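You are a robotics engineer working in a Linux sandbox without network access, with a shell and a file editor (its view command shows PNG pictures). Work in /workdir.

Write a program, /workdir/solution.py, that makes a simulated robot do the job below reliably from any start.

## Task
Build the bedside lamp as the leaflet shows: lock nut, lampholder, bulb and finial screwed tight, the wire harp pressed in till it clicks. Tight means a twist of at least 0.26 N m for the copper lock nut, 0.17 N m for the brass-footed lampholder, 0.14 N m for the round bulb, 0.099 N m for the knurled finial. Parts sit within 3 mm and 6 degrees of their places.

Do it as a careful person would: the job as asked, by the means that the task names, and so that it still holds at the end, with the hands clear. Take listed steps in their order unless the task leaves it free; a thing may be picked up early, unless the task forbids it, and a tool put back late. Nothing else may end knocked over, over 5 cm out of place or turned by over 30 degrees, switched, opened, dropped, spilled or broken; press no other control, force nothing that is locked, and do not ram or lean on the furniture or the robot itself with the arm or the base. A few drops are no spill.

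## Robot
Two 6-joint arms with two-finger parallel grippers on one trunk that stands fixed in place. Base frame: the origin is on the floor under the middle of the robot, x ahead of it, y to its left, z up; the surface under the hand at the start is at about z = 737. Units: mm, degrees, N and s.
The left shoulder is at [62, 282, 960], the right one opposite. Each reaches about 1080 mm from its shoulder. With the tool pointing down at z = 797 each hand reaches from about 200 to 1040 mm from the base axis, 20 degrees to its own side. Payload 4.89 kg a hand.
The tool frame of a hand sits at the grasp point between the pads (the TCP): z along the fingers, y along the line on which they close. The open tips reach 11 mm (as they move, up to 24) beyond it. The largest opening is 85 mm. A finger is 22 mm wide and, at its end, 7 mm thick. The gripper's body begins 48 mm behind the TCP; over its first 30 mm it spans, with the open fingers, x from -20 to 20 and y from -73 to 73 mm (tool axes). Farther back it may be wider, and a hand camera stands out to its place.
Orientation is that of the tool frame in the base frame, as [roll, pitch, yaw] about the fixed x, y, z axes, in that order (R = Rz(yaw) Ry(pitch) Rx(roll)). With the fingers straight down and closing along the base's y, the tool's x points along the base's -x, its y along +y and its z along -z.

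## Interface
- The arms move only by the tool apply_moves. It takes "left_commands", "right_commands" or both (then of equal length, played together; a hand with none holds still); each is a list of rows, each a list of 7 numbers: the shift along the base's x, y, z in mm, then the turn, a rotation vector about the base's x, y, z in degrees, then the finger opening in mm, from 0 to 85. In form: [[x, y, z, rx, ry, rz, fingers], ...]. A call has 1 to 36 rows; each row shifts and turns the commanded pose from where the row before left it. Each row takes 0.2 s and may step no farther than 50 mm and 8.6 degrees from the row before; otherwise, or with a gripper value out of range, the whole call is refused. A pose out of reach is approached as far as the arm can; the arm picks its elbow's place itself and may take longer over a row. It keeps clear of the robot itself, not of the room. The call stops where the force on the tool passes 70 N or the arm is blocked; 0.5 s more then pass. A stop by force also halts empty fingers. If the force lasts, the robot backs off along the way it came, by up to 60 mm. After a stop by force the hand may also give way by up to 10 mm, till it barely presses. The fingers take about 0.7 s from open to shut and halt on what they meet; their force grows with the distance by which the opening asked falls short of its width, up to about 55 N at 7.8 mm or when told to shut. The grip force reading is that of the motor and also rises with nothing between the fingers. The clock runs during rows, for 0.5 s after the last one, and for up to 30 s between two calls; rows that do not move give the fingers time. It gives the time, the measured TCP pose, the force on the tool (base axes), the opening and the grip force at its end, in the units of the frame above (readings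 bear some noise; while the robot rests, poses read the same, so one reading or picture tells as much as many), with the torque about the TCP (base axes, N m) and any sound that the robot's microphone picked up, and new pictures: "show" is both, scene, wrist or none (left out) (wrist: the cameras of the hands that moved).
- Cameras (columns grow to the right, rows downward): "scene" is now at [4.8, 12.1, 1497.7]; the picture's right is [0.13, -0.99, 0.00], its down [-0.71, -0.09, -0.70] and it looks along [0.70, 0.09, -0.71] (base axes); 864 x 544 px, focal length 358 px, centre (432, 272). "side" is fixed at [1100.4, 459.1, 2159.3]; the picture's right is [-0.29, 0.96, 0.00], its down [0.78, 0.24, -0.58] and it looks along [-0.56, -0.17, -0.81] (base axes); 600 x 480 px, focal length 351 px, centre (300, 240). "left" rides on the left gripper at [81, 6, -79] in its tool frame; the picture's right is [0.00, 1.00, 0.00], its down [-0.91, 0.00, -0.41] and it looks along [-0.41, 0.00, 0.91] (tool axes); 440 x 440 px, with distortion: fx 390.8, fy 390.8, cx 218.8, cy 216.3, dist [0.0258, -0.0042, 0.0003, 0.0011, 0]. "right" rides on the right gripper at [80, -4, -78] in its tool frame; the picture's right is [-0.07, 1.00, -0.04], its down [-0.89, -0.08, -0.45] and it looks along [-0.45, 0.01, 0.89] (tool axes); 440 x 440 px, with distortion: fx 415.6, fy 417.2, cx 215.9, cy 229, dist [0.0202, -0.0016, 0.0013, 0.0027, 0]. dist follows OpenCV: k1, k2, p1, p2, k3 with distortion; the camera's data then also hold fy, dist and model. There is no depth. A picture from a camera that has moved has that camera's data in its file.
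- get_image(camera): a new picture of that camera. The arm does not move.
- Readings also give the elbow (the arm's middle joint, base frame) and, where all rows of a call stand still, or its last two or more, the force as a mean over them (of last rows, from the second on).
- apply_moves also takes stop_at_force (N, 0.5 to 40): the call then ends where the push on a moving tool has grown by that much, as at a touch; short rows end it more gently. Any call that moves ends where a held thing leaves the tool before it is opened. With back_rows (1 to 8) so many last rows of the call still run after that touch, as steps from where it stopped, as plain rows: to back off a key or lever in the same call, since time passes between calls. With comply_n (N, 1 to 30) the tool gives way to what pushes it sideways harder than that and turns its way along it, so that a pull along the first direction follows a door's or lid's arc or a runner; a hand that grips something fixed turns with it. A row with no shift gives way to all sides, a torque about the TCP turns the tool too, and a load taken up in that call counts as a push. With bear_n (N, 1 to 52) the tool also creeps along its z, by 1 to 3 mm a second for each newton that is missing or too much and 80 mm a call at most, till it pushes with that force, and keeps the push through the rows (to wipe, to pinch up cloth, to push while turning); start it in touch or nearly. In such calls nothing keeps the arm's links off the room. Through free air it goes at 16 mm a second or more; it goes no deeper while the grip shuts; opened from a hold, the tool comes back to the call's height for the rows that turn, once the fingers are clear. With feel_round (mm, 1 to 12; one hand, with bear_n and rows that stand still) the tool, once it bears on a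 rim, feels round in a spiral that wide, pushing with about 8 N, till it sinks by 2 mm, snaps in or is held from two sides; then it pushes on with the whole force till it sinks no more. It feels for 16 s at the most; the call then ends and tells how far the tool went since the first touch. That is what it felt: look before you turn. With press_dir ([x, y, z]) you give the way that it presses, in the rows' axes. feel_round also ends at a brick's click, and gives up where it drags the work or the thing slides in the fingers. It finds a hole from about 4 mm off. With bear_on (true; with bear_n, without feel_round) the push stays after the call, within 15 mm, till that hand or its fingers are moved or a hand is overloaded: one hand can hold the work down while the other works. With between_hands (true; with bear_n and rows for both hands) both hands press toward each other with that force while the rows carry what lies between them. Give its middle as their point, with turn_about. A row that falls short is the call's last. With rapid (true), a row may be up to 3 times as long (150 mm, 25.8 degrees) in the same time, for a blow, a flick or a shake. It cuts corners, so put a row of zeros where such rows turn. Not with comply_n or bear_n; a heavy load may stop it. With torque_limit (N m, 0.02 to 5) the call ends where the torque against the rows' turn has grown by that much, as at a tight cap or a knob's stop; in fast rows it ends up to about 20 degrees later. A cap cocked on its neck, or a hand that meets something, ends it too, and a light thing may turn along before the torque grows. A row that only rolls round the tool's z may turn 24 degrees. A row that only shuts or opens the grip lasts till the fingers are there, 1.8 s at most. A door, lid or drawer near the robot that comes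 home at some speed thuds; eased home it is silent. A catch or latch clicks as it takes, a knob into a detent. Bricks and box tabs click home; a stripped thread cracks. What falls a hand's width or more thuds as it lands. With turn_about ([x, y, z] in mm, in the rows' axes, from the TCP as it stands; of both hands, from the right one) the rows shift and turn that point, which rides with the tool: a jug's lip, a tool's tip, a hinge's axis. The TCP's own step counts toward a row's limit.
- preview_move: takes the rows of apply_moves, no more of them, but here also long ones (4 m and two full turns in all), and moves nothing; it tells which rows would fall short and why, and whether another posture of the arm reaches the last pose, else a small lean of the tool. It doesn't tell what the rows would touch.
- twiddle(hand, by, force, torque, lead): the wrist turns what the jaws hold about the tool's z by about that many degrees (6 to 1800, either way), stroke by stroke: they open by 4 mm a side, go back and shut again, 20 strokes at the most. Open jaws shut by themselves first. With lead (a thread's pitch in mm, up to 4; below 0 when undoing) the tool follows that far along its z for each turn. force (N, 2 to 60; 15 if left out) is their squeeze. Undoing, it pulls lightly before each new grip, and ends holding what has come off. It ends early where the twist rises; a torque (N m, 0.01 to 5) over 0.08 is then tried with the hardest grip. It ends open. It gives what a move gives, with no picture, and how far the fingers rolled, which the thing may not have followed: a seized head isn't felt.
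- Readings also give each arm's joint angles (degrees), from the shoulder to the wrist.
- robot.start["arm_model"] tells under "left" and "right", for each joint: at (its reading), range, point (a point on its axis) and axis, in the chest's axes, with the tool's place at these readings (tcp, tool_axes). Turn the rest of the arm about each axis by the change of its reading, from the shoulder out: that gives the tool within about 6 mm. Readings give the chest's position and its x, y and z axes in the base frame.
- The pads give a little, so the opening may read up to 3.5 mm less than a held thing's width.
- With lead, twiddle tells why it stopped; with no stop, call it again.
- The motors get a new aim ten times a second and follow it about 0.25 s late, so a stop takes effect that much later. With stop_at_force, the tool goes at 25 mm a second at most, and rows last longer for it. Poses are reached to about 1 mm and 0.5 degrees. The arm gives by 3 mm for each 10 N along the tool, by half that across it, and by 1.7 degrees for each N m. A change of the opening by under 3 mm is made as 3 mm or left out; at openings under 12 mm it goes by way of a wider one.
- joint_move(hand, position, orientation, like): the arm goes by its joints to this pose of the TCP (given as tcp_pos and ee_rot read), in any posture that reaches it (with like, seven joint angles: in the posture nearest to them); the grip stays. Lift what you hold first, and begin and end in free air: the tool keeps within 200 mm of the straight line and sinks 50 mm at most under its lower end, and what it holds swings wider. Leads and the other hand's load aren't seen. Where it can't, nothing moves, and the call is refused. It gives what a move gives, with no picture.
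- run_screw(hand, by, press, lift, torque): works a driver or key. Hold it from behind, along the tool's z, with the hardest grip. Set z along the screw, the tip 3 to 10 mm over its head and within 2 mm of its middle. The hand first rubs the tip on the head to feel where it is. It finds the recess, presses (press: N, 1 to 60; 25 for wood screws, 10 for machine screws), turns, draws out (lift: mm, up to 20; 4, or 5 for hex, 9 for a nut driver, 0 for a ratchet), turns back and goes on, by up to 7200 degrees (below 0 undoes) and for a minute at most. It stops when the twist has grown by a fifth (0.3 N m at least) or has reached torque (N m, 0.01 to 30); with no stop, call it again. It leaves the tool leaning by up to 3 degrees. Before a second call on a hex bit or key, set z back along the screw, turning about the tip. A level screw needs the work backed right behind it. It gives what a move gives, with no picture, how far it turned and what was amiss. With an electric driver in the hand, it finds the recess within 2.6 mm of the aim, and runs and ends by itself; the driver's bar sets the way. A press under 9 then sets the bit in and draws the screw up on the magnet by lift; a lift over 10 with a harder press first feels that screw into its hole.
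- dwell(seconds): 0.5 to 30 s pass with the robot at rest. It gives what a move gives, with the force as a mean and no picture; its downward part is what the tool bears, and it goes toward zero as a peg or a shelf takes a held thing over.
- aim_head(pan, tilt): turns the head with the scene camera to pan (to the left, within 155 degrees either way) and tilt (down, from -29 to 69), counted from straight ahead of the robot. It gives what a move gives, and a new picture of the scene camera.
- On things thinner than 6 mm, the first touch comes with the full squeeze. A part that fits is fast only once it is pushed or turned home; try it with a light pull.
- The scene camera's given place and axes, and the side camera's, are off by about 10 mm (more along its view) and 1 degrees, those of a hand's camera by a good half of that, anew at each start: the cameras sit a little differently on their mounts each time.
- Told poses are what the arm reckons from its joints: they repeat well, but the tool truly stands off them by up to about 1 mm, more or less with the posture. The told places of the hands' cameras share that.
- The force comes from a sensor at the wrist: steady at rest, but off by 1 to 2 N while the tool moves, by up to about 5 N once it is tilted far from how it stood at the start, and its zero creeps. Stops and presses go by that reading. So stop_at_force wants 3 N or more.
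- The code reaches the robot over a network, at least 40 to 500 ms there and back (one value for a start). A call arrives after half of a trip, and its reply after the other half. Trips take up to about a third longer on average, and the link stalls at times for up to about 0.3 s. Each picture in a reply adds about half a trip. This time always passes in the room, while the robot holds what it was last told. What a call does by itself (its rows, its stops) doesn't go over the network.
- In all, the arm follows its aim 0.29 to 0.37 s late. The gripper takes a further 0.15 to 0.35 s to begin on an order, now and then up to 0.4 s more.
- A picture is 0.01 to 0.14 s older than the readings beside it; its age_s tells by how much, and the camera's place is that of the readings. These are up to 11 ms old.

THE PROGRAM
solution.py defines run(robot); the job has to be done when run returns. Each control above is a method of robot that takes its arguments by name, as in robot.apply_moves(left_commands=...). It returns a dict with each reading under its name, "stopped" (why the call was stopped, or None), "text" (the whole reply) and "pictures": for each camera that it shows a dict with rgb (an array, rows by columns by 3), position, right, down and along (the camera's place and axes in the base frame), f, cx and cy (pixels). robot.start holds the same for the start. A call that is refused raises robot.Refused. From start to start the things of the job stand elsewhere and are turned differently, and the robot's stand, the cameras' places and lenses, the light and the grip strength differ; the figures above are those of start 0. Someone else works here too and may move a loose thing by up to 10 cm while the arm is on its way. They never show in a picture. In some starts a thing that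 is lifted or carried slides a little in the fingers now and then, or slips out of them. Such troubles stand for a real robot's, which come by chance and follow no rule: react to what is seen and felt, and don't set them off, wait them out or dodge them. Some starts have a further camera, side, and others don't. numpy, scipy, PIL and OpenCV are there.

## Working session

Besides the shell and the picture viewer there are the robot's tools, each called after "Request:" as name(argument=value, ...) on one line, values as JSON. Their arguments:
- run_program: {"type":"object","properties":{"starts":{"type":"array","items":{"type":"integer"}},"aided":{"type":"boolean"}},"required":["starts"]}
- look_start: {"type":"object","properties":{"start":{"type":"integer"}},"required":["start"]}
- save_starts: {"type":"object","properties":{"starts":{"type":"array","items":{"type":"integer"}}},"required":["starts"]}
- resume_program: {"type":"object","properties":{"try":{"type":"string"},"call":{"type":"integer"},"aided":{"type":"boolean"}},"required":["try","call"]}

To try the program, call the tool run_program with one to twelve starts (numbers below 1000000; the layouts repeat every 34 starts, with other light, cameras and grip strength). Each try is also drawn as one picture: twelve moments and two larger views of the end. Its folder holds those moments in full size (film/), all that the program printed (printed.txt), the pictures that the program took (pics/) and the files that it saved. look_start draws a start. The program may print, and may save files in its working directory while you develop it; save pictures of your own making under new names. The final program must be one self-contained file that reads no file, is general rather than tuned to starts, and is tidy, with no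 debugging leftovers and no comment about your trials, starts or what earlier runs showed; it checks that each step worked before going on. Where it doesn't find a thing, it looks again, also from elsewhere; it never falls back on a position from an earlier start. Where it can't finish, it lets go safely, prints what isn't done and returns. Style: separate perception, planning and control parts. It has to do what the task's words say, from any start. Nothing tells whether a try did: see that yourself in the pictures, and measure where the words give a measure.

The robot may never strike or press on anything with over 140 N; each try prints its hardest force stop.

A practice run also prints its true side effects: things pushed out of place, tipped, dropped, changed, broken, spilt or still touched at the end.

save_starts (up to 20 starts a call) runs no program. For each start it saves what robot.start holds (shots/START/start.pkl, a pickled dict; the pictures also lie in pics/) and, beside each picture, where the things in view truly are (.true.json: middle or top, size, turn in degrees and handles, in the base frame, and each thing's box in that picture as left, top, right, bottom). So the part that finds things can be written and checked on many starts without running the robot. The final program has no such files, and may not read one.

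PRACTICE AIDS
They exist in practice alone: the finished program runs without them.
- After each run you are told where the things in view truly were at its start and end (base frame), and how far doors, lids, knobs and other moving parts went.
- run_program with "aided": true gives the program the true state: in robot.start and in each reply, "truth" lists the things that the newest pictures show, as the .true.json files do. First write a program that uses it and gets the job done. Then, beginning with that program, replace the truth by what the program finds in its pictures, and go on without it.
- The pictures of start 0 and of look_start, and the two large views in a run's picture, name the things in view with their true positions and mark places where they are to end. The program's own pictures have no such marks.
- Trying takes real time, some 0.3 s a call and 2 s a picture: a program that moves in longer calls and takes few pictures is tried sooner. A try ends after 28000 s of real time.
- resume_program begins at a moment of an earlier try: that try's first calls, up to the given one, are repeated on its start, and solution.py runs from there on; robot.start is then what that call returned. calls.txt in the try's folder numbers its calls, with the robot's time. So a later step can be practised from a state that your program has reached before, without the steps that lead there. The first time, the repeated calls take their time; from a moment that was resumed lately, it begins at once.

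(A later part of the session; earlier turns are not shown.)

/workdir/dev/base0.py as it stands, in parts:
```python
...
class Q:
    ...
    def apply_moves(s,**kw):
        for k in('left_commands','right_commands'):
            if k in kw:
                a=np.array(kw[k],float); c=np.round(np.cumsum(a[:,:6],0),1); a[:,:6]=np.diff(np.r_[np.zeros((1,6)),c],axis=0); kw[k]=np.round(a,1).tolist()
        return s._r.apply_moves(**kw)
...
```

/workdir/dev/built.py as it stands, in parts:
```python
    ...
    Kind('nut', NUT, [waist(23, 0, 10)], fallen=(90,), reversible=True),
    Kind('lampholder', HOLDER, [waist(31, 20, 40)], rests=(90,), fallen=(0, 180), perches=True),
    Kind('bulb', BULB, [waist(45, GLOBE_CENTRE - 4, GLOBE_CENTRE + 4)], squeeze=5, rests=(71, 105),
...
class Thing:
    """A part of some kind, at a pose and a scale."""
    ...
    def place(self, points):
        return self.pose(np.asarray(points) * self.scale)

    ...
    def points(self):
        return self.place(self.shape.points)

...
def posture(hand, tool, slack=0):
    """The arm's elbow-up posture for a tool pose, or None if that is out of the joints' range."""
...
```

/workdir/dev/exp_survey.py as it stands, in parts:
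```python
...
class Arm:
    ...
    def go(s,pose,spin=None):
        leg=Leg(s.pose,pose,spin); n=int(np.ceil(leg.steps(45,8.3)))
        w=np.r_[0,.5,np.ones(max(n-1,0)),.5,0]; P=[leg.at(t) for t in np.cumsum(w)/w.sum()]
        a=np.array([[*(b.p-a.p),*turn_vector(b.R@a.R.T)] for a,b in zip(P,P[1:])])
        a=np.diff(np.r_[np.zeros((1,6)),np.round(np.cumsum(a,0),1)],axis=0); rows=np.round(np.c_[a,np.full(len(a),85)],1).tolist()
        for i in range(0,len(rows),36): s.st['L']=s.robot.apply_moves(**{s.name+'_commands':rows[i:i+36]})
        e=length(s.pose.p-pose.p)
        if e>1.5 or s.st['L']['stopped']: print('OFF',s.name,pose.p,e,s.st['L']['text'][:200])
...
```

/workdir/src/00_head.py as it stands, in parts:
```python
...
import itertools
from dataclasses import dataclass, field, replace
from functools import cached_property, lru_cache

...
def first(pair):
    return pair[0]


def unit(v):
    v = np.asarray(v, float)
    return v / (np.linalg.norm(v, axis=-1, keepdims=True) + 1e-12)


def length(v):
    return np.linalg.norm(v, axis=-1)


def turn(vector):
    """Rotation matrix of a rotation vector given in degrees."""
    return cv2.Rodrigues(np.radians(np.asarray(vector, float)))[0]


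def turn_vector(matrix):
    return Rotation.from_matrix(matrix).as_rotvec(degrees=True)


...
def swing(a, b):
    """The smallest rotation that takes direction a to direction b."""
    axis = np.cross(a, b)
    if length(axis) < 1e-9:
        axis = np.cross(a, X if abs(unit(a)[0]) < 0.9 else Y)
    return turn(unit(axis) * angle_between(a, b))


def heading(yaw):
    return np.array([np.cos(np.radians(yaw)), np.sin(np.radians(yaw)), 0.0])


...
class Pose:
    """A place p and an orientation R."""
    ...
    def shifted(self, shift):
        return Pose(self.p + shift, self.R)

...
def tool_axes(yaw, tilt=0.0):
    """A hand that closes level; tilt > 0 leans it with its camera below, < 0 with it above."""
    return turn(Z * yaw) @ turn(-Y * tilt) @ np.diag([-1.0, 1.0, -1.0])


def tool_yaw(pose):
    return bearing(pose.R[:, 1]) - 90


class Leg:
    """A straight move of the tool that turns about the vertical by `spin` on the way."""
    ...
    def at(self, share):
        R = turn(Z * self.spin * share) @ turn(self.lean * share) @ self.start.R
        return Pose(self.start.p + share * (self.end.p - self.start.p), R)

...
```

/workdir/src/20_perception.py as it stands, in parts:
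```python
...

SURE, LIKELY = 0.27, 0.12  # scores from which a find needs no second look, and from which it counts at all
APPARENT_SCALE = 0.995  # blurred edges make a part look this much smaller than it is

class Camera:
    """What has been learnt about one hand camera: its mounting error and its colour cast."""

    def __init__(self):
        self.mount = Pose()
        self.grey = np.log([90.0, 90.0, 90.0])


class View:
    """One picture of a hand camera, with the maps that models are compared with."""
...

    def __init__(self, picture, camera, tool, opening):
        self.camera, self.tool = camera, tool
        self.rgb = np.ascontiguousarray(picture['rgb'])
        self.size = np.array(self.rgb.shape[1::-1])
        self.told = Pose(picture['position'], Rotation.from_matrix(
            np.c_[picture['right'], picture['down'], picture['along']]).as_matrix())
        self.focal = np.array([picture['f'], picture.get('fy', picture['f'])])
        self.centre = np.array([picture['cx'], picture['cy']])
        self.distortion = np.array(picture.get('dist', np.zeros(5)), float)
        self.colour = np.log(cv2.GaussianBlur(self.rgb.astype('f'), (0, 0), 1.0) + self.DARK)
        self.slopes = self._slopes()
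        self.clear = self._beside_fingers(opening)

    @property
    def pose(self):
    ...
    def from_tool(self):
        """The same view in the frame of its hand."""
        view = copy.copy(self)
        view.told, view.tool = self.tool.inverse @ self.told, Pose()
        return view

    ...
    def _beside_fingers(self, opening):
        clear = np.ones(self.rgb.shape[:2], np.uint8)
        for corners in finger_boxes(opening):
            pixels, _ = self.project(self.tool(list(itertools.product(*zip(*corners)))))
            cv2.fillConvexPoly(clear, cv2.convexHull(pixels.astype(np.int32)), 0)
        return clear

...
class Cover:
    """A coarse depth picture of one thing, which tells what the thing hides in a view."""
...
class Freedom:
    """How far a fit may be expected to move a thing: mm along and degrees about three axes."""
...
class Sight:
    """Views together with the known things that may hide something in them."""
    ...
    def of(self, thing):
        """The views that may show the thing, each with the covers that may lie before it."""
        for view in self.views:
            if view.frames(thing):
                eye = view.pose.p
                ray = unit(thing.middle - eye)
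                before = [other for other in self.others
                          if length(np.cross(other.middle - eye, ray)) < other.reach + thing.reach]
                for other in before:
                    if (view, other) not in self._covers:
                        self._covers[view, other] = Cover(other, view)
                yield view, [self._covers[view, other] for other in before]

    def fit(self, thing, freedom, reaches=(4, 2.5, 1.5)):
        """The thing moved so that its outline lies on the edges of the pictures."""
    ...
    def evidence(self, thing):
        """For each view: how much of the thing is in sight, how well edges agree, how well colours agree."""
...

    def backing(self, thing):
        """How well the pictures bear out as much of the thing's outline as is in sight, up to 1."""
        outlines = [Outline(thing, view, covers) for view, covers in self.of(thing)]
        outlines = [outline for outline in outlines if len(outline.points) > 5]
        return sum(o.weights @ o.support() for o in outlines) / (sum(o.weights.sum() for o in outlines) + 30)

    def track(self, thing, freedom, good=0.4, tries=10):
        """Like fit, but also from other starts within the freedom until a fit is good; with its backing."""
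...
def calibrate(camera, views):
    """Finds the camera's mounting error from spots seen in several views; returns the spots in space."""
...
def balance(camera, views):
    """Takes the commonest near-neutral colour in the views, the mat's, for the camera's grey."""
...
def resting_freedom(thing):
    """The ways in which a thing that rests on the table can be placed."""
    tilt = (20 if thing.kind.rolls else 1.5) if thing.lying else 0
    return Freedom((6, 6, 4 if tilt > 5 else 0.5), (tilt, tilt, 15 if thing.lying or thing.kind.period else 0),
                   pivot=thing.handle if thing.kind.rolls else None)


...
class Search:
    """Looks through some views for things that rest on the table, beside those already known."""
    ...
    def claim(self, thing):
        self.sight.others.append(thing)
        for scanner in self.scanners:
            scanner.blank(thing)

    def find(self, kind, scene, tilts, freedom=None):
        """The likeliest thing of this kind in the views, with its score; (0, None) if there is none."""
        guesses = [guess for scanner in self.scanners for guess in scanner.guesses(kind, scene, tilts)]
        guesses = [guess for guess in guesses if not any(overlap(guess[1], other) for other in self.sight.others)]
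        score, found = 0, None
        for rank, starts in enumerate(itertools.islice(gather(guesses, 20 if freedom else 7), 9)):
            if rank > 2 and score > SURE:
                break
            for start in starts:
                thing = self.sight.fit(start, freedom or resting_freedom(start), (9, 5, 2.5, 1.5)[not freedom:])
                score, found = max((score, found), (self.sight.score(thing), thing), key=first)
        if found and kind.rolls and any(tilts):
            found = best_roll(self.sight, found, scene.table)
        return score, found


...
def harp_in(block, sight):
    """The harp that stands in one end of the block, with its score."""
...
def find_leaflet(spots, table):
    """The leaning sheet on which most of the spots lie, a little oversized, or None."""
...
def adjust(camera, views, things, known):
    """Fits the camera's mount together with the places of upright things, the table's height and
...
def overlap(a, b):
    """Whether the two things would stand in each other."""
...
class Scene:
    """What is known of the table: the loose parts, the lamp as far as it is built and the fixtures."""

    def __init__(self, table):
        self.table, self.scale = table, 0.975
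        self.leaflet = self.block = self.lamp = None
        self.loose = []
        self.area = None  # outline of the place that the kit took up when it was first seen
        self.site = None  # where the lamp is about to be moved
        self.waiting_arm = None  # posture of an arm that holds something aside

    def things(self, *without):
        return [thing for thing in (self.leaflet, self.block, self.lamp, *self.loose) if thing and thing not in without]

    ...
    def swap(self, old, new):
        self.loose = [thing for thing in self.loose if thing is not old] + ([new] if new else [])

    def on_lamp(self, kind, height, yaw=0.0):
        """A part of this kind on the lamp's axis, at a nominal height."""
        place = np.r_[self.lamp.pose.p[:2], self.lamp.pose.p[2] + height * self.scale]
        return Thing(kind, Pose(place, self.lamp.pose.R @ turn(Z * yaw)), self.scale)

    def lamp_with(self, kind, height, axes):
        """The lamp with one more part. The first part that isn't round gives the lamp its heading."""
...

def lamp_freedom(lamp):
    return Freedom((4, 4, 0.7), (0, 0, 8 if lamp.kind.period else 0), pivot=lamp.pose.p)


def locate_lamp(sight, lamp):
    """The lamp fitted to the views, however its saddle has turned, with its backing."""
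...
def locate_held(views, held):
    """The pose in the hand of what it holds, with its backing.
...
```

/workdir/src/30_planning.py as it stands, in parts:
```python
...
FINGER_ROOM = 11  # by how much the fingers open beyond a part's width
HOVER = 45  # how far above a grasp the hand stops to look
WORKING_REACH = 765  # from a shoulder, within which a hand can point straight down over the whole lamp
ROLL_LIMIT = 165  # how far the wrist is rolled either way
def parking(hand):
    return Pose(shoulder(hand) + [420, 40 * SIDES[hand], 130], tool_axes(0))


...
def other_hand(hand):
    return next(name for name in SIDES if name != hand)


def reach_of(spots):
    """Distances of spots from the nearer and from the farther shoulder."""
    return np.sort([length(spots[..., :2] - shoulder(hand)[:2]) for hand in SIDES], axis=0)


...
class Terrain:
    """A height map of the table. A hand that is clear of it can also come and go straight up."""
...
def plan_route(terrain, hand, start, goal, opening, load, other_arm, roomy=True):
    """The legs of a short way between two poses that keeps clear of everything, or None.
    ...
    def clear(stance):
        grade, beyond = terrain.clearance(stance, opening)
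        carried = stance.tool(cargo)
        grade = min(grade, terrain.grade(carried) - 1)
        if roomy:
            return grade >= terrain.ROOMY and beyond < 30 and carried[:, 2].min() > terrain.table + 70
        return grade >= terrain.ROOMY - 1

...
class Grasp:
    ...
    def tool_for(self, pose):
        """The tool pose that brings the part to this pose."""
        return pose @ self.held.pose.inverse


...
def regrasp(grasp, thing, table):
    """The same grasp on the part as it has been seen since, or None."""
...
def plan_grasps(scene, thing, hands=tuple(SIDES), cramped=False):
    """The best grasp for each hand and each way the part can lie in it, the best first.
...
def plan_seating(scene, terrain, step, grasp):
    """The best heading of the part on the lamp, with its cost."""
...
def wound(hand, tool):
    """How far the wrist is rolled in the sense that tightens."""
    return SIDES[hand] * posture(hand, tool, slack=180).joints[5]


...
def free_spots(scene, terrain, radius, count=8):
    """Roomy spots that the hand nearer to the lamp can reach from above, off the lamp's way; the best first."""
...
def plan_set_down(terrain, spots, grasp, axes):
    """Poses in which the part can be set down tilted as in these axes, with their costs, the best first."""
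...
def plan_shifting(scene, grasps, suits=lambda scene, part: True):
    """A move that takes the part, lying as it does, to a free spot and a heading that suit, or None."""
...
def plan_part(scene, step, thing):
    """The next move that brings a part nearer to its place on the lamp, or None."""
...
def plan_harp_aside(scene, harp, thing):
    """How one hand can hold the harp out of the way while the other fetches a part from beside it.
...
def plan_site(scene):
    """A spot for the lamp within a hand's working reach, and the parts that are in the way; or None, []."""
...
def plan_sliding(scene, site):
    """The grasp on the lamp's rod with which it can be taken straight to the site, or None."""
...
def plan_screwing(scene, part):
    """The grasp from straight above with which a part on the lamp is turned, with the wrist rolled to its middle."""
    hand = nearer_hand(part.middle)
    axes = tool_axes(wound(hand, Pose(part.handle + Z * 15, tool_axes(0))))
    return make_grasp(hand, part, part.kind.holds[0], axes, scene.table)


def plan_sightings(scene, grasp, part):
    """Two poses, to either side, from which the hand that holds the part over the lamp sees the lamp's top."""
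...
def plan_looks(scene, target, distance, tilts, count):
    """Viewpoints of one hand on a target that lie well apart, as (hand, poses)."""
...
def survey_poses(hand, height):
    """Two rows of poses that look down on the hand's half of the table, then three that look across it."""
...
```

```bash
cd /workdir && sed -i 's/return SIDES\[hand\] \* posture(hand, tool, slack=180)/return -SIDES[hand] * posture(hand, tool, slack=180)/' src/30_planning.py && cat > src/40_control.py <<'E'


# ======================================================================================
# Control
# ======================================================================================

TOUCH = 4  # the push at which a careful move stops
SPIRAL = [np.zeros(3)] + [heading(yaw) * radius for radius, count in ((1.6, 6), (3.2, 10))
                          for yaw in np.arange(count) * 360 / count]


class Snag(Exception):
    """Something did not go as planned; the job looks again and retries."""


class Arm:
    """One arm with its gripper and its camera. Moves are counted from the measured pose."""

    MOST_ROWS = 36

    def __init__(self, robot, readings, hand):
        self.robot, self.readings, self.hand = robot, readings, hand
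        self.camera = Camera()
        self.fingers = WIDE_OPEN  # the opening asked for
        self.grasp = None  # how it holds what it carries

    def _read(self, name):
        return np.array(self.readings[f'{self.hand}_{name}'], float)

    @property
    def pose(self):
        return Pose(self._read('tcp_pos'), Rotation.from_euler('xyz', self._read('ee_rot'), degrees=True).as_matrix())

    @property
    def opening(self):
        return float(np.clip(self._read('grip_width'), 0, WIDE_OPEN))

    @property
    def force(self):
        return self._read('contact_force')

    @property
    def twist(self):
        return self._read('wrist_torque')[2]

    @property
    def load(self):
        """What it carries, in the base frame."""
        return self.grasp and self.grasp.held.at(self.pose @ self.grasp.held.pose)

    def heard(self, sound):
        return any(sound in line for line in self.readings['text'].splitlines() if 'heard' in line)

    def look(self):
        picture = self.robot.get_image(camera=self.hand)['pictures'][self.hand]
        return View(picture, self.camera, self.pose, self.opening, self.load)

    def play(self, path, **limits):
        """Steps through the poses that follow the first, a row each; tells whether one of the limits stopped it."""
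        steps = [[*(b.p - a.p), *turn_vector(b.R @ a.R.T)] for a, b in zip(path, path[1:])]
        steps = np.diff(np.round(np.cumsum(steps, 0), 1), axis=0, prepend=0)
        rows = np.round(np.c_[steps, np.full(len(steps), self.fingers)], 1).tolist()
        for start in range(0, len(rows), self.MOST_ROWS):
            commands = {f'{self.hand}_commands': rows[start:start + self.MOST_ROWS]}
            self.readings.update(self.robot.apply_moves(**commands, **limits))
            reason = self.readings['stopped']
            if reason and 'asked' in reason:
                return True
            if reason:
                raise Snag(reason)
        return False

    def rest(self):
        self.play([self.pose] * 3)

    def set_fingers(self, opening):
        self.fingers = float(np.clip(opening, 0, WIDE_OPEN))
        self.play([self.pose] * 2)

    def holds(self, width):
        return abs(self.opening - width) < min(2.5 + 0.06 * width, 0.6 * width)

    def follow(self, legs, pace=1.0):
        """Runs along the legs, easing into and out of each."""
        path = [legs[0].start]
        for leg in legs:
            count = int(np.ceil(leg.steps((25 if leg.plumb else 42) * pace, 8 * pace)))
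            speeds = np.r_[0.3, 0.7, np.ones(max(count - 2, 0)), 0.7, 0.3, 0]
            path += [leg.at(share) for share in np.cumsum(speeds) / speeds.sum()]
        self.play(path)
        if length(self.pose.p - path[-1].p) > 6:
            raise Snag('the arm fell short of a pose')

    def settle(self, goal):
        """Makes a short move and corrects what is left of it."""
        for _ in range(3):
            leg = Leg(self.pose, goal)
            if leg.steps(0.3, 0.4) < 1:
                break
            self.play([*map(leg.at, np.linspace(0, 1, int(leg.steps(6, 4)) + 2)), goal])

    def shift(self, way):
        """Moves the aim, whether or not the tool is free to follow."""
        self.play([self.pose.shifted(way * share) for share in (*np.linspace(0, 1, int(length(way) / 4) + 2), 1, 1)])

    def feel(self, goal, slowly=4, force=TOUCH):
        """Moves straight to the goal, the last stretch slowly; tells whether it touched something first."""
        leg = Leg(self.pose, goal)
        distance = max(length(goal.p - leg.start.p), 0.1)
        marks = np.r_[np.arange(0, distance - slowly, 4.5), np.arange(max(distance - slowly, 0), distance, 1), distance]
        return self.play([*map(leg.at, marks / distance), goal], stop_at_force=force)

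    def give(self, force):
        """The shift of the aim that adds this force to what the tool exerts, by the arm's springiness."""
        axis = self.pose.axis
        return 0.17 * (force + axis * (axis @ force))

    def roll(self, angle, rate, pitch=0.0, about=None, **limits):
        """Turns clockwise, seen from above, by at most `rate` a row, sinking by the pitch for each turn."""
        start = self.pose
        about = start.p if about is None else about
        return self.play([start.turned(turn(-Z * done), about).shifted(-Z * pitch * done / 360)
                          for done in np.linspace(0, angle, int(abs(angle) / rate) + 2)], **limits)

    @property
    def wound(self):
        return wound(self.hand, self.pose)

    def close_on(self, grasp):
        """Comes down on a part from where it hovers and grips it."""
        self.settle(Pose(np.r_[grasp.tool.p[:2], self.pose.p[2]], grasp.tool.R))
        if self.feel(grasp.tool):
            short = self.pose.p[2] - grasp.tool.p[2]
            self.shift(Z * 2)
            if short > 2.5:
                raise Snag(f'the hand met something above the {grasp.thing.kind.name}')
        else:
            self.settle(grasp.tool)
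        self.set_fingers(grasp.width - grasp.thing.kind.squeeze)
        if not grasp.nudges and not self.holds(grasp.width):
            self.set_fingers(grasp.opening)
            raise Snag(f'the fingers did not close on the {grasp.thing.kind.name}')
        self.grasp = grasp

    def let_go(self):
        grasp, self.grasp = self.grasp, None
        self.set_fingers(grasp.opening)


def enter(arm, mouth, depth):
    """Feeds the held part in by this depth from the pose at which it meets its counterpart, feeling round if it must."""
    for offset in SPIRAL:
        tool = arm.grasp.tool_for(mouth.shifted(offset))
        arm.settle(tool.shifted(Z * 3))
        if not arm.feel(tool.shifted(-Z * depth), slowly=depth + 3) or arm.pose.p[2] < tool.p[2] - 0.7 * depth:
            return
        if arm.pose.p[2] > tool.p[2] + 2.5:
            mouth = mouth.shifted(Z * 1.5)
        arm.shift(Z * 3)
    raise Snag(f'the {arm.grasp.held.kind.name} does not go in')


def lower(arm, height):
    """Lowers the held part along what it is on till it rests at this height, yielding where it binds."""
    arm.rest()
    free = arm.force
    for _ in range(8):
        arm.feel(arm.pose.shifted(Z * (height - 2.5 - arm.load.pose.p[2])), slowly=7)
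        if arm.load.pose.p[2] < height + 2:
            return
        arm.shift(-Z)
        arm.shift(Z + arm.give((arm.force - free) * [1, 1, 0]) + 0.4 * unit((arm.force - free) * [1, 1, 0]))


def press_till_click(arm, most=58):
    """Presses the held part straight down, ever harder; tells whether it clicked."""
    arm.rest()
    free, clicked = arm.force, False
    for _ in range(25):
        push = free - arm.force
        if clicked or -push[2] > most:
            break
        arm.shift(arm.give(-Z * 5 - 0.6 * push * [1, 1, 0] * (-push[2] > 3)) if -push[2] > 2 else -Z * 1.5)
        clicked = arm.heard('snap') or arm.heard('click')
    arm.shift(arm.give(arm.force - free))
    return clicked


def start_thread(arm, mouth, thread):
    """Sets the held part on its thread and turns it under a light push; returns the turn that the thread took."""
    for offset in SPIRAL[:7]:
        tool = arm.grasp.tool_for(mouth.shifted(offset))
        arm.settle(tool.shifted(Z * 4))
        if not arm.feel(tool.shifted(-Z * 8), slowly=12):
            break
        arm.shift(-Z * 1.5)
        before, axis = arm.pose.p[2], arm.load.pose.p
        angle = ROLL_LIMIT - arm.wound
        arm.roll(angle, 8, thread.pitch, axis)
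        sunk = before - arm.pose.p[2]
        arm.shift(Z * 1.5)
        if sunk > 0.5 * thread.pitch * angle / 360:
            return angle
        arm.shift(Z * 2)
        arm.roll(-angle, 8, thread.pitch, axis)
    raise Snag(f'the thread does not take the {arm.grasp.held.kind.name}')


def tighten(arm, grasp, thread):
    """Turns a seated part on in small steps till it is well tight; returns the twist that it felt last.

    The hand leans on the lamp meanwhile, the more the higher the twist, so that the foot stays put.
    """
    wanted = 1.6 * thread.tight
    arm.set_fingers(grasp.width + 7)
    arm.roll(min(0, ROLL_LIMIT - 110 - arm.wound), 23)
    arm.rest()
    free, twist, turned = arm.twist, 0, 0
    arm.set_fingers(grasp.width - (6 if grasp.thing.kind.rolls else WIDE_OPEN))
    lean = Z * max(25 * (wanted - 0.17), 0)
    arm.shift(-lean)
    while twist < wanted and turned < (100 if twist > 0.06 else 45):
        step = np.clip((0.75 * thread.tight - twist) / 0.025, 0.5, 4)
        arm.roll(step, 4)
        turned, twist = turned + step, arm.twist - free
        if twist > wanted:
            arm.rest()
            twist = arm.twist - free + 0.01
    arm.shift(lean)
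    return twist


def screw_down(arm, grasp, thread, expected):
    """Screws a part down stroke by stroke, slowly from two thirds of the expected turn on; returns the final twist."""
    turned = 0
    for _ in range(int(expected / (2 * ROLL_LIMIT)) + 7):
        arm.set_fingers(grasp.width + 7)
        arm.roll(-ROLL_LIMIT - arm.wound, 23)
        arm.set_fingers(grasp.width - 4)
        if not arm.holds(grasp.width):
            raise Snag(f'the {grasp.thing.kind.name} is not between the fingers')
        pitch = thread.pitch * (turned < expected)
        quick = np.clip(0.67 * expected - turned, 0, 2 * ROLL_LIMIT)
        seated = any(arm.roll(angle, rate, pitch, torque_limit=0.08)
                     for angle, rate in ((quick, 23), (2 * ROLL_LIMIT - quick, 8)) if angle > 1)
        turned += arm.wound + ROLL_LIMIT
        twist = tighten(arm, grasp, thread) if seated else 0
        if twist > 1.3 * thread.tight:
            return twist
    raise Snag(f'the {grasp.thing.kind.name} does not get tight')
E
cat > src/50_job.py <<'E'


# ======================================================================================
# The job
# ======================================================================================

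ATTEMPTS = 7  # at each step
SEARCH_ORDER = ('shade', 'harp', 'cup', 'barrel', 'ball', 'cone', 'nut', 'ring', 'bulb', 'lampholder', 'saddle',
                'sleeve', 'finial')  # the most telling first, so that they are not taken for others


class Job:
    def __init__(self, robot):
        readings = dict(robot.start)
        self.arms = {hand: Arm(robot, readings, hand) for hand in SIDES}
        self.scene = Scene()
        self.steps = list(STEPS)  # those still to do
        self.mounted = None  # the part of the present step, once it is on the lamp
        self.at_lamp = False  # whether the lamp has been worked on since it was last checked
        self.last_seen = None  # where a part was when it went missing
        self.harp_home = None

    # ---- Moving about

    def travel(self, arm, goal, opening=None):
        """Takes the arm to a pose, after the other has made way unless it holds something."""
        other = self.arms[other_hand(arm.hand)]
        if not other.grasp and length(other.pose.p - parking(other.hand).p) > 10:
            self.drive(other, parking(other.hand))
        self.drive(arm, goal, opening)

    def drive(self, arm, goal, opening=None):
        other = self.arms[other_hand(arm.hand)]
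        legs = plan_route(Terrain(self.scene), arm.hand, arm.pose, goal, opening or arm.opening,
                          arm.grasp and arm.grasp.held, posture(other.hand, other.pose, slack=180).spheres)
        if not legs:
            raise Snag(f'the {arm.hand} hand has no free way')
        if opening and abs(opening - arm.fingers) > 2:
            if len(legs) > 1 and legs[0].plumb:
                arm.follow([legs.pop(0)])
            arm.set_fingers(opening)
        arm.follow(legs, 0.75 if arm.grasp else 1)
        if arm.grasp and not arm.holds(arm.grasp.width):
            raise Snag(f'the {arm.grasp.held.kind.name} has slipped')

    def rise(self, arm):
        """Lifts the hand straight up to where it can look at what is under it."""
        rise = max((up for up in range(15, HOVER + 1, 10) if posture(arm.hand, arm.pose.shifted(Z * up), 3)), default=10)
        arm.follow([Leg(arm.pose, arm.pose.shifted(Z * rise))], 0.5)

    def look_from(self, hand, poses):
        views = []
        for pose in poses:
            self.travel(self.arms[hand], pose, WIDE_OPEN)
            views.append(self.arms[hand].look())
        return views

    def look_at(self, target, distance, tilts=(-15, 10, 35), count=2):
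        return self.look_from(*plan_looks(self.scene, target, distance, tilts, count))

    def sweep(self):
        """Pictures of the whole kit."""
        top = max((thing.points[:, 2].max() for thing in self.scene.things(self.scene.leaflet)), default=0)
        height = max(self.scene.table + 310, top + 40)
        return [view for hand in ('right', 'left') for view in self.look_from(hand, survey_poses(hand, height))]

    # ---- Finding things

    def survey(self):
        """Calibrates the cameras and finds the table, the fixtures, the lamp's foot and the parts."""
        scene = self.scene = Scene()
        views = self.sweep()
        by_camera = {arm.camera: [view for view in views if view.camera is arm.camera] for arm in self.arms.values()}
        spots = np.vstack([calibrate(*pair) for pair in by_camera.items()])
        for pair in by_camera.items():
            balance(*pair)
        scene.leaflet = find_leaflet(spots, scene.table)
        search = Search(views, scene.things())
        score, scene.lamp = search.find(KINDS['foot'], scene, (0,), Freedom((15, 15, 10), scale=0.04))
        if score < LIKELY:
            raise Snag("the lamp's foot is not to be seen")
        scene.table, scene.scale = scene.lamp.pose.p[2], scene.lamp.scale
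        search.claim(scene.lamp)
        score, scene.block = search.find(KINDS['block'], scene, (0,))
        if score < LIKELY:
            raise Snag("the harp's block is not to be seen")
        search.claim(scene.block)
        doubtful = self.collect(search, fallen=False)
        scene.refine(by_camera)
        self.confirm(doubtful)
        self.restock()
        scene.area = cv2.convexHull(np.vstack([thing.footprint for thing in scene.things(scene.leaflet)]))

    def missing(self):
        """The kinds of the parts that are still needed and whose place is not known."""
        known = [*self.scene.loose, self.mounted, *(arm.load for arm in self.arms.values())]
        lacking = Counter(step.kind for step in self.steps) - Counter(thing.kind for thing in known if thing)
        return sorted(lacking.elements(), key=lambda kind: SEARCH_ORDER.index(kind.name))

    def collect(self, search, fallen):
        """Adds the missing parts that the search finds to the scene; returns those of which it is not sure."""
        doubtful = []
        for kind in self.missing():
            score, thing = harp_in(self.scene.block, search.sight) if kind.name == 'harp' else (0, None)
            if score < LIKELY:
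                score, thing = search.find(kind, self.scene, kind.rests + kind.fallen * fallen)
            if score > LIKELY:
                self.scene.swap(None, thing)
                if score > SURE:
                    search.claim(thing)
                else:
                    doubtful.append(thing)
        return doubtful

    def confirm(self, doubtful):
        """Looks closely at doubtful finds, and keeps what bears the look."""
        scene = self.scene
        for thing in doubtful:
            views = self.look_at(thing.middle, 170)
            search = Search(views, scene.things(*doubtful))
            fitted = search.sight.fit(thing, resting_freedom(thing))
            score, found = max((search.sight.score(fitted), fitted),
                               search.find(thing.kind, scene, thing.kind.rests + thing.kind.fallen), key=first)
            scene.swap(thing, found if score > CONFIRMED else None)
            if score <= CONFIRMED:
                scene.mistaken.append(thing)

    def restock(self):
        """Finds the missing parts: round where one was last seen, then all over the table, then from closer by."""
        scene = self.scene
        rounds = [self.sweep] + [partial(self.look_at, spot, 240) for spot in search_spots(scene)]
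        if self.last_seen is not None:
            rounds.insert(0, partial(self.look_at, np.r_[self.last_seen[:2], scene.table], 330, count=3))
        for take_views in rounds:
            if self.missing():
                search = Search(take_views(), scene.things())
                for _ in range(3):
                    doubtful = self.collect(search, fallen=True)
                    self.confirm(doubtful)
                    if not doubtful:
                        break
        self.last_seen, scene.mistaken = None, []
        if self.missing():
            raise Snag(f'the {self.missing()[0].name} is not to be seen')

    def check_lamp(self, step):
        """Finds the lamp again, and the present step's part if that is on it."""
        scene = self.scene
        views = self.look_at(scene.lamp.place(Z * (step.landing + step.kind.shape.height)), 240, (30, 10), 3)
        backing, lamp = locate_lamp(Sight(views, scene.things(scene.lamp)), scene.lamp)
        if backing < BACKED / 2:
            backing, lamp = Search(self.sweep(), scene.things(scene.lamp)).find(scene.lamp.kind, scene, (0,))
        if backing < BACKED / 2:
            raise Snag('the lamp does not stand where it can be seen')
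        scene.lamp = lamp
        score, part = find_on_lamp(Sight(views, [lamp]), scene, step)
        self.mounted, self.at_lamp = part if score > CONFIRMED else None, False

    # ---- Handling parts

    def take(self, grasp):
        """Hovers over a part, aims afresh by what it sees there, and grips it; returns the arm."""
        scene, arm, thing = self.scene, self.arms[grasp.hand], grasp.thing
        self.travel(arm, grasp.tool.shifted(Z * HOVER), grasp.opening)
        seen = sight_resting(Sight([arm.look()], scene.things(thing)), thing)
        if thing is scene.lamp:
            self.at_lamp, scene.lamp = True, seen or thing
        else:
            scene.swap(thing, seen)
        self.last_seen = thing.middle
        grasp = seen and length(seen.handle - thing.handle) < 6 and regrasp(grasp, seen, scene.table)
        if not grasp or Leg(arm.pose, grasp.tool).steps(1e9, 12) > 1:
            raise Snag(f'the {thing.kind.name} is not where it was')
        arm.close_on(grasp)
        scene.swap(seen, None)
        if thing.kind.name == 'harp' and not self.harp_home and not seen.lying:
            self.harp_home = seen.pose
        return arm

    def sight_load(self, arm, views):
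        backing, held = locate_held(views, arm.grasp.held)
        if backing > BACKED:
            arm.grasp = replace(arm.grasp, held=held)

    def leave(self, arm, expected):
        """Lets go of the part and looks whether it rests as expected."""
        scene = self.scene
        arm.let_go()
        self.last_seen = expected.middle
        self.rise(arm)
        scene.swap(None, sight_resting(Sight([arm.look()], scene.things()), expected))

    def set_down(self, arm, goal):
        self.travel(arm, arm.grasp.tool_for(goal).shifted(Z * 30))
        self.sight_load(arm, [arm.look()])
        arm.settle(arm.grasp.tool_for(goal).shifted(Z * 25))
        arm.feel(arm.pose.shifted(-Z * 29), slowly=9)
        self.leave(arm, comes_to_rest(arm.load, self.scene.table))

    def shift(self, move):
        """Moves a part to another spot, or turns it where it lies by closing the fingers on it."""
        arm = self.take(move.grasp)
        if move.goal:
            self.rise(arm)
            self.set_down(arm, move.goal)
        else:
            self.leave(arm, arm.load)

    def put_back(self, arm):
        """Frees a hand: the harp goes back into its block, anything else on a free spot."""
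        scene, load = self.scene, arm.load
        if load.kind.name == 'foot' or not arm.holds(arm.grasp.width) and arm.opening < arm.grasp.width:
            self.last_seen = load.middle
            arm.let_go()
        elif load.kind.name == 'harp' and self.harp_home:
            mouth = self.harp_home.shifted(Z * (BLOCK.height - HARP_IN_BLOCK[2]) * scene.scale)
            self.travel(arm, arm.grasp.tool_for(mouth).shifted(Z * 12))
            self.sight_load(arm, [arm.look()])
            enter(arm, mouth, 6)
            lower(arm, self.harp_home.p[2])
            self.leave(arm, arm.load)
        else:
            terrain = Terrain(scene)
            rest = comes_to_rest(arm.grasp.thing, scene.table)
            options = plan_set_down(terrain, free_spots(scene, terrain, load.reach), arm.grasp, rest.pose.R)
            self.set_down(arm, options[0][1] if options else arm.grasp.thing.pose)

    def make_room(self, thing):
        """Frees a part that no hand can get at: holds the harp aside, or moves a neighbour away."""
        scene = self.scene
        near = sorted((other for other in scene.loose if other is not thing
                       and length(other.middle - thing.middle) < other.reach + 130),
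                      key=lambda other: length(other.middle - thing.middle) - other.reach)
        for other in near:
            moves = other.kind.name == 'harp' and plan_harp_aside(scene, other, thing)
            if moves:
                helper = self.take(moves[0].grasp)
                self.rise(helper)
                self.travel(helper, helper.grasp.tool_for(moves[0].goal))
                self.shift(moves[1])
                return self.put_back(helper)
        for other in near:
            move = other.kind.name != 'harp' and plan_shifting(scene, plan_grasps(scene, other))
            if move:
                return self.shift(move)
        self.last_seen = thing.middle
        scene.swap(thing, None)
        raise Snag(f'no hand can get at the {thing.kind.name}')

    # ---- Building

    def bring_lamp_near(self, clear_way):
        """Draws the lamp to where a hand can work on it from above; moves parts out of its way only if asked to."""
        scene = self.scene
        for _ in range(12):
            if reach_of(scene.lamp.pose.p)[0] < WORKING_REACH:
                break
            site, in_way = plan_site(scene)
            if site is None or (in_way and not clear_way):
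                break
            scene.site = site
            if in_way:
                move = next(filter(None, (plan_shifting(scene, plan_grasps(scene, part)) for part in in_way)), None)
                self.shift(move) if move else self.make_room(in_way[0])
            else:
                self.slide_lamp(site)
        scene.site = None

    def slide_lamp(self, site):
        scene = self.scene
        grasp = plan_sliding(scene, site)
        if not grasp:
            raise Snag('no hand can move the lamp')
        arm = self.take(grasp)
        height = arm.pose.p[2]
        arm.shift(arm.give(Z * 14) + Z * 4)
        blocked = arm.feel(arm.pose.shifted((site - scene.lamp.pose.p) * [1, 1, 0]), force=3 * TOUCH)
        arm.shift(arm.give(-Z * 14) + Z * (height - arm.pose.p[2]))
        scene.lamp = scene.lamp.at(Pose(np.r_[arm.load.handle[:2], scene.lamp.pose.p[2]], scene.lamp.pose.R))
        arm.let_go()
        self.rise(arm)
        if blocked:
            raise Snag('the lamp met something on its way')
        self.at_lamp = False

    def fetch(self, step):
        """Gets the step's part into a hand so that it can go on the lamp; returns the arm."""
        scene = self.scene
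        for _ in range(8):
            self.restock()
            parts = [thing for thing in scene.loose if thing.kind is step.kind]
            moves = [move for move in (plan_part(scene, step, part) for part in parts) if move]
            move = min(moves, key=lambda option: (option.goal is not None, option.grasp.cost), default=None)
            if move and not move.goal and not move.grasp.nudges:
                arm = self.take(move.grasp)
                self.rise(arm)
                return arm
            if move:
                self.shift(move)
            elif reach_of(scene.lamp.pose.p)[0] > WORKING_REACH and plan_grasps(scene, parts[0]):
                self.bring_lamp_near(clear_way=True)
            else:
                self.make_room(parts[0])
        raise Snag(f'the {step.kind.name} cannot be brought into a good grip')

    def sight_lamp(self, arm, views):
        """Updates the lamp's place and the part's place in the hand from the same pictures."""
        scene = self.scene
        self.sight_load(arm, views[-2:] if len(views) < 3 else views[-1:])
        backing, lamp = locate_lamp(Sight(views), scene.lamp)
        if backing < BACKED:
            raise Snag('the lamp is not where it was')
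        scene.lamp = lamp

    def put_on(self, step, arm):
        """Brings the held part over the lamp, lines it up by sight, sets it on and lets go."""
        scene, kind = self.scene, step.kind
        cost, yaw = plan_seating(scene, Terrain(scene), step, arm.grasp)
        if cost == np.inf:
            raise Snag(f'the {kind.name} lies badly in the hand')
        views = []
        for pose in plan_sightings(scene, arm.grasp, scene.on_lamp(kind, step.entry, yaw)):
            self.travel(arm, pose)
            views.append(arm.look())
        self.at_lamp = True
        self.sight_lamp(arm, views)
        self.travel(arm, arm.grasp.tool_for(scene.on_lamp(kind, scene.lamp.shape.height + 25, yaw).pose))
        if scene.lamp.shape.height > step.entry + 10:
            if arm.feel(arm.grasp.tool_for(scene.on_lamp(kind, step.entry + 9, yaw).pose), slowly=0):
                raise Snag(f'the {kind.name} met the lamp too early')
            self.sight_lamp(arm, views + [arm.look()])
        mouth = scene.on_lamp(kind, step.entry, yaw).pose
        if kind.perches:
            start_thread(arm, mouth, step.thread)
        else:
            enter(arm, mouth, 5)
            if kind.name != 'harp':
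                lower(arm, scene.on_lamp(kind, step.landing).pose.p[2])
            elif not press_till_click(arm):
                raise Snag('the harp did not click')
        arm.let_go()
        self.rise(arm)
        score, self.mounted = find_on_lamp(Sight([arm.look()], [scene.lamp]), scene, step)
        if score < CONFIRMED or not sits_right(scene, step, self.mounted):
            self.check_lamp(step)

    def screw_home(self, step):
        """Centres a hand on the part that rests on its thread and screws it tight."""
        scene, thread = self.scene, step.thread
        grasp = plan_screwing(scene, self.mounted)
        arm = self.arms[grasp.hand]
        self.at_lamp = True
        self.travel(arm, grasp.tool.turned(turn(-Z * 110), grasp.tool.p).shifted(Z * 35), grasp.opening + 20)
        views = [arm.look()]
        for _ in range(2):
            arm.roll(-120, 23)
            arm.rest()
            views.append(arm.look())
        part = centre_on_lamp(Sight(views), scene, self.mounted)
        grasp = plan_screwing(scene, part)
        arm.settle(Pose(grasp.tool.p + Z * 35, tool_axes(tool_yaw(arm.pose))))
        if arm.feel(Pose(grasp.tool.p, arm.pose.R)):
            raise Snag(f'the hand met something above the {step.kind.name}')
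        arm.settle(Pose(grasp.tool.p, tool_axes(tool_yaw(arm.pose))))
        twist = screw_down(arm, grasp, thread, thread.travel / thread.pitch * 360 - 300 * step.kind.perches)
        arm.set_fingers(grasp.opening + 10)
        self.rise(arm)
        score, self.mounted = find_on_lamp(Sight([arm.look()], [scene.lamp]), scene, step)
        if score < CONFIRMED or not sits_right(scene, step, self.mounted, home=True):
            self.check_lamp(step)
        if not self.mounted or not sits_right(scene, step, self.mounted, home=True):
            raise Snag(f'the {step.kind.name} is tight but not down on its seat')
        print(f'The {step.kind.name} is tight at {twist:.2f} N m.')

    def build(self, step):
        """Carries out one step of the leaflet, from wherever an earlier attempt left it."""
        scene = self.scene
        if self.mounted and not sits_right(scene, step, self.mounted):
            scene.swap(None, self.mounted)
            self.mounted = None
        if not self.mounted:
            if not scene.lamp.kind.period:
                self.bring_lamp_near(clear_way=step.kind.name == 'saddle')
            self.put_on(step, self.fetch(step))
            if not self.mounted or not sits_right(scene, step, self.mounted):
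                raise Snag(f'the {step.kind.name} does not sit in its place')
        if step.thread:
            self.screw_home(step)
        scene.lamp = scene.lamp_with(step.kind, step.seat, self.mounted.pose.R)
        self.steps, self.mounted, self.at_lamp = self.steps[1:], None, False

    def free_hands(self):
        for arm in sorted(self.arms.values(), key=lambda one: bool(one.grasp and one.load.kind.name == 'harp')):
            if arm.grasp:
                self.put_back(arm)
            elif arm.fingers < arm.opening - 1:
                arm.set_fingers(arm.opening + FINGER_ROOM)

    def persist(self, action):
        """Tries an action till it works, putting things in order between the attempts; tells whether it did."""
        for _ in range(ATTEMPTS):
            try:
                self.free_hands()
                if self.at_lamp:
                    self.check_lamp(self.steps[0])
                action()
                return True
            except Snag as snag:
                print(f'Snag: {snag}.')
        return False

    def withdraw(self):
        """Lets go of everything and takes the hands clear."""
        for action in (self.free_hands, *(partial(self.drive, arm, parking(hand)) for hand, arm in self.arms.items())):
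            try:
                action()
            except Snag as snag:
                print(f'Snag while clearing the hands: {snag}.')

    def run(self):
        going = self.persist(self.survey)
        while going and self.steps:
            going = self.persist(partial(self.build, self.steps[0]))
        self.withdraw()
        print('Not done: ' + ', '.join(step.kind.name for step in self.steps) + '.' if self.steps else 'The lamp is built.')


def run(robot):
    Job(robot).run()
E
python3 - <<'E'
p='/workdir/src/00_head.py';s=open(p).read()
s=s.replace("from dataclasses","from collections import Counter\nfrom dataclasses").replace("cached_property, lru_cache","cached_property, lru_cache, partial")
open(p,'w').write(s)
p='/workdir/src/20_perception.py';s=open(p).read()
s=s.replace("SURE, LIKELY = 0.27, 0.12  # scores from which a find needs no second look, and from which it counts at all\n",
"""LIKELY, SURE = 0.12, 0.27  # scores from which a find counts at all, and from which it needs no second look
CONFIRMED = 0.2  # the score wanted of a close look
BACKED = 0.16  # the backing from which a fitted outline is believed
""")
s=s.replace("def __init__(self, picture, camera, tool, opening):","def __init__(self, picture, camera, tool, opening, load=None):")
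s=s.replace("        self.clear = self._beside_fingers(opening)\n","        self.clear = self._beside_fingers(opening)\n        self.covers = [Cover(load, self)] if load else []\n")
s=s.replace("view.told, view.tool = self.tool.inverse @ self.told, Pose()","view.told, view.tool, view.covers = self.tool.inverse @ self.told, Pose(), []")
s=s.replace('"""The same view in the frame of its hand."""','"""The same view in the frame of its hand, for a look at what that carries."""')
s=s.replace("yield view, [self._covers[view, other] for other in before]","yield view, view.covers + [self._covers[view, other] for other in before]")
s=s.replace('''        guesses = [guess for guess in guesses if not any(overlap(guess[1], other) for other in self.sight.others)]
''','''        taken = self.sight.others + [thing for thing in scene.mistaken if thing.kind is kind]
        guesses = [guess for guess in guesses if not any(overlap(guess[1], other) for other in taken)]
''')
s=s.replace('''    def __init__(self, table):
        self.table, self.scale = table, 0.975
''','''    def __init__(self):
        self.table, self.scale = 737, 0.975  # first guesses, till they are measured
''')
s=s.replace("        self.loose = []\n","        self.loose = []\n        self.mistaken = []  # finds that a close look did not bear out\n")
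s=s.replace('''    def on_lamp(self''','''    def refine(self, by_camera):
        """Settles the cameras' mounts, the table's height and the kit's scale, and fits everything anew."""
        standing = [self.lamp] + [thing for thing in self.loose if not thing.lying and thing.kind.period != 180]
        table, scale = np.mean([adjust(camera, views, standing, self.things()) for camera, views in by_camera.items()], 0)
        views = [view for own in by_camera.values() for view in own]

        def anew(thing):
            start = Thing(thing.kind, thing.pose.shifted(Z * (table - self.table)), scale / APPARENT_SCALE)
            return Sight(views, self.things(thing)).fit(start, resting_freedom(thing))

        self.lamp, self.block, *self.loose = [anew(thing) for thing in (self.lamp, self.block, *self.loose)]
        self.table, self.scale = table, scale / APPARENT_SCALE

    def on_lamp(self''')
s=s.replace('''def lamp_freedom(''','''def sight_resting(sight, thing):
    """The thing as it is seen to rest at about the place expected, or None if it isn't there."""
    backing, seen = sight.track(thing, resting_freedom(thing))
    return seen if backing > BACKED and sight.hue(seen) > 0.3 else None


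def comes_to_rest(thing, table):
    """How a part that is let go on the table ends: one that leans a little rocks upright on its lowest point."""
    if thing.tilt > 35:
        return thing
    pose = thing.pose.turned(swing(thing.pose.axis, Z), thing.points[thing.points[:, 2].argmin()])
    return thing.at(Pose(np.r_[pose.p[:2], table], pose.R))


def find_on_lamp(sight, scene, step):
    """The step's part at the height on the lamp that the views bear out best, with its score."""
    kind = step.kind
    heights = np.arange(step.seat, step.entry + 2, 2.0)
    yaws = {'harp': (0,), 'shade': (30, 90), 'saddle': range(0, 180, 5)}.get(kind.name, (0,))
    guesses = [scene.on_lamp(kind, height, yaw) for height in heights for yaw in yaws]
    part = max(guesses, key=lambda guess: sight.backing(guess) * sight.hue(guess))
    sway = 3 if kind.name in ('harp', 'shade') else 0.5
    part = sight.fit(part, Freedom((0.7, 0.7, 2), (sway, sway, 8 if kind.period else 0), pivot=part.place(Z * part.shape.height)))
    return sight.backing(part) * sight.hue(part), part


def sits_right(scene, step, part, home=False):
    """Whether the part is down where it should be once it is set on, or screwed home."""
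    return part.tilt < 7 and part.pose.p[2] < scene.on_lamp(step.kind, step.seat if home else step.landing).pose.p[2] + 3


def centre_on_lamp(sight, scene, part):
    """The part on the lamp, placed by fitting both together; the lamp's place is updated too."""
    both = scene.lamp_with(part.kind, (part.pose.p[2] - scene.lamp.pose.p[2]) / scene.scale, part.pose.R)
    scene.lamp = scene.lamp.at(locate_lamp(sight, both)[1].pose)
    part = part.at(Pose(np.r_[scene.lamp.pose.p[:2], part.pose.p[2]]))
    return sight.fit(part, Freedom((0.5, 0.5, 1)))


def lamp_freedom(''')
s=s.replace('''    def backing(self, thing):''','''    def hue(self, thing):
        """How well the colours agree on as much of the thing as is in sight, up to 1."""
        shares, _, colours = self.evidence(thing).T
        return shares @ colours / (shares.sum() + 1e-9)

    def backing(self, thing):''')
open(p,'w').write(s)
p='/workdir/src/30_planning.py';s=open(p).read()
s+='''

def search_spots(scene):
    """Spots all over the kit's part of the table, counted from the block at its far right."""
    along = scene.block.pose.R[:, 0] * np.sign(scene.block.pose.R[1, 0])
    return [scene.block.pose.p + along * left + np.cross(along, Z) * ahead
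            for left in (-60, 130, 320, 500) for ahead in (70, -90, -240)]
'''
open(p,'w').write(s)
E
cat /tmp/t6.out | cut -c1-260
```

```text
34 cuL45 baR45 riR40 [730,96] baR50 riR-35 coL45 slL10 saL35 nuL10 laR55>R0 buR-40 haR40 shL5 fiR105>L-85>t24L0 38s
35 cuR-5>R40 baR45 riR40 baR50 riR25(77) coL35 slR0 saR0 nuL20 laR115>R50>R0 buR65 haR40 shL10 fiR-80>t24L0 43s
36 [768,222] cuR40 baL40 riL40 baR50 riR30 coL30 slL20 saL10 nuL0 laL-90>t24L0 buL45 haR40 shL0 fiR-85>t24L0 30s
37 [743,103] cuL40 baL45 riL40 baL50 riR45 coL-40 sl saL0 nuL15 laL60>t8L0 buL-30 haR40 shL40 fiR-85>t24L0 30s
38 cuR40(116) baR45 riR40 baR50 [732,177] riL-20 coR35 slL10 saL0 nuL0 laR50>L0 buR30 haR40 shL0 fiL-80>t24L0 33s
39 cuL40 baR45 [719,74] riR40 baR50 riR-20 coR45 slR0 saR0 nuL35 laL40>L0 buR35 haR45 shL30 fiR129~FAIL[964. -25.] 32s
40 cuR40 baL45 riL40 baL50 riL20 coL30 [682,-24] slL0 saL0 nuR0 laL-65>t8R0 buR-70 haR-5 shL25 fiL110>L-80>t24R0 36s
41 [716,113] cuL40 baR45 riL40 baR50 riL30 coR45 slL0 saR20 nuL0 laL-55>R0 buL-20 haR45 shL0 fiR-85>t24L0 31s
42 cuR40 baR45 riL40 baL50 riR30 coL45 slR20 xlaR-55> xbuR92> xbuR120> [728,105] saR0 nuL15 laR-50>R0 buL55 haR40 shL0 fiR-80>t24L0 38s
43 cuR40 baL45 [751,-143] riL35 baL-35 riL15 coR25 slR0 saR40h1 nuR0 laL-55>R0 buR69 haR0 shL30 fiL105>L-80>t24R0 31s
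44 cuL40 baR45 riL40 baR50 riL-25 coR20 slL0 xlaL120> [683,174] saR0 nuR0 laR50>L0 buR79 haR40 shL0 fiR-80>t24L-5>L0 38s
45 cuR45 baR45 [757,149] riR5>L40 baR50 riR35 coR30(76) slL0 saL0 nuL0 la{L35>R-70~}{L35>R-60>}L-50>L0 buL-57 haR45 shL5 fiR-80>t16L0 49s
46 cuR40 baL40 riL40 baL40 riL20 [707,49] coL30 slL0 saR0 nuR0 laL-45>L0 buR72 haR40 shL0 fiL135>L-85>t24L0 38s
```

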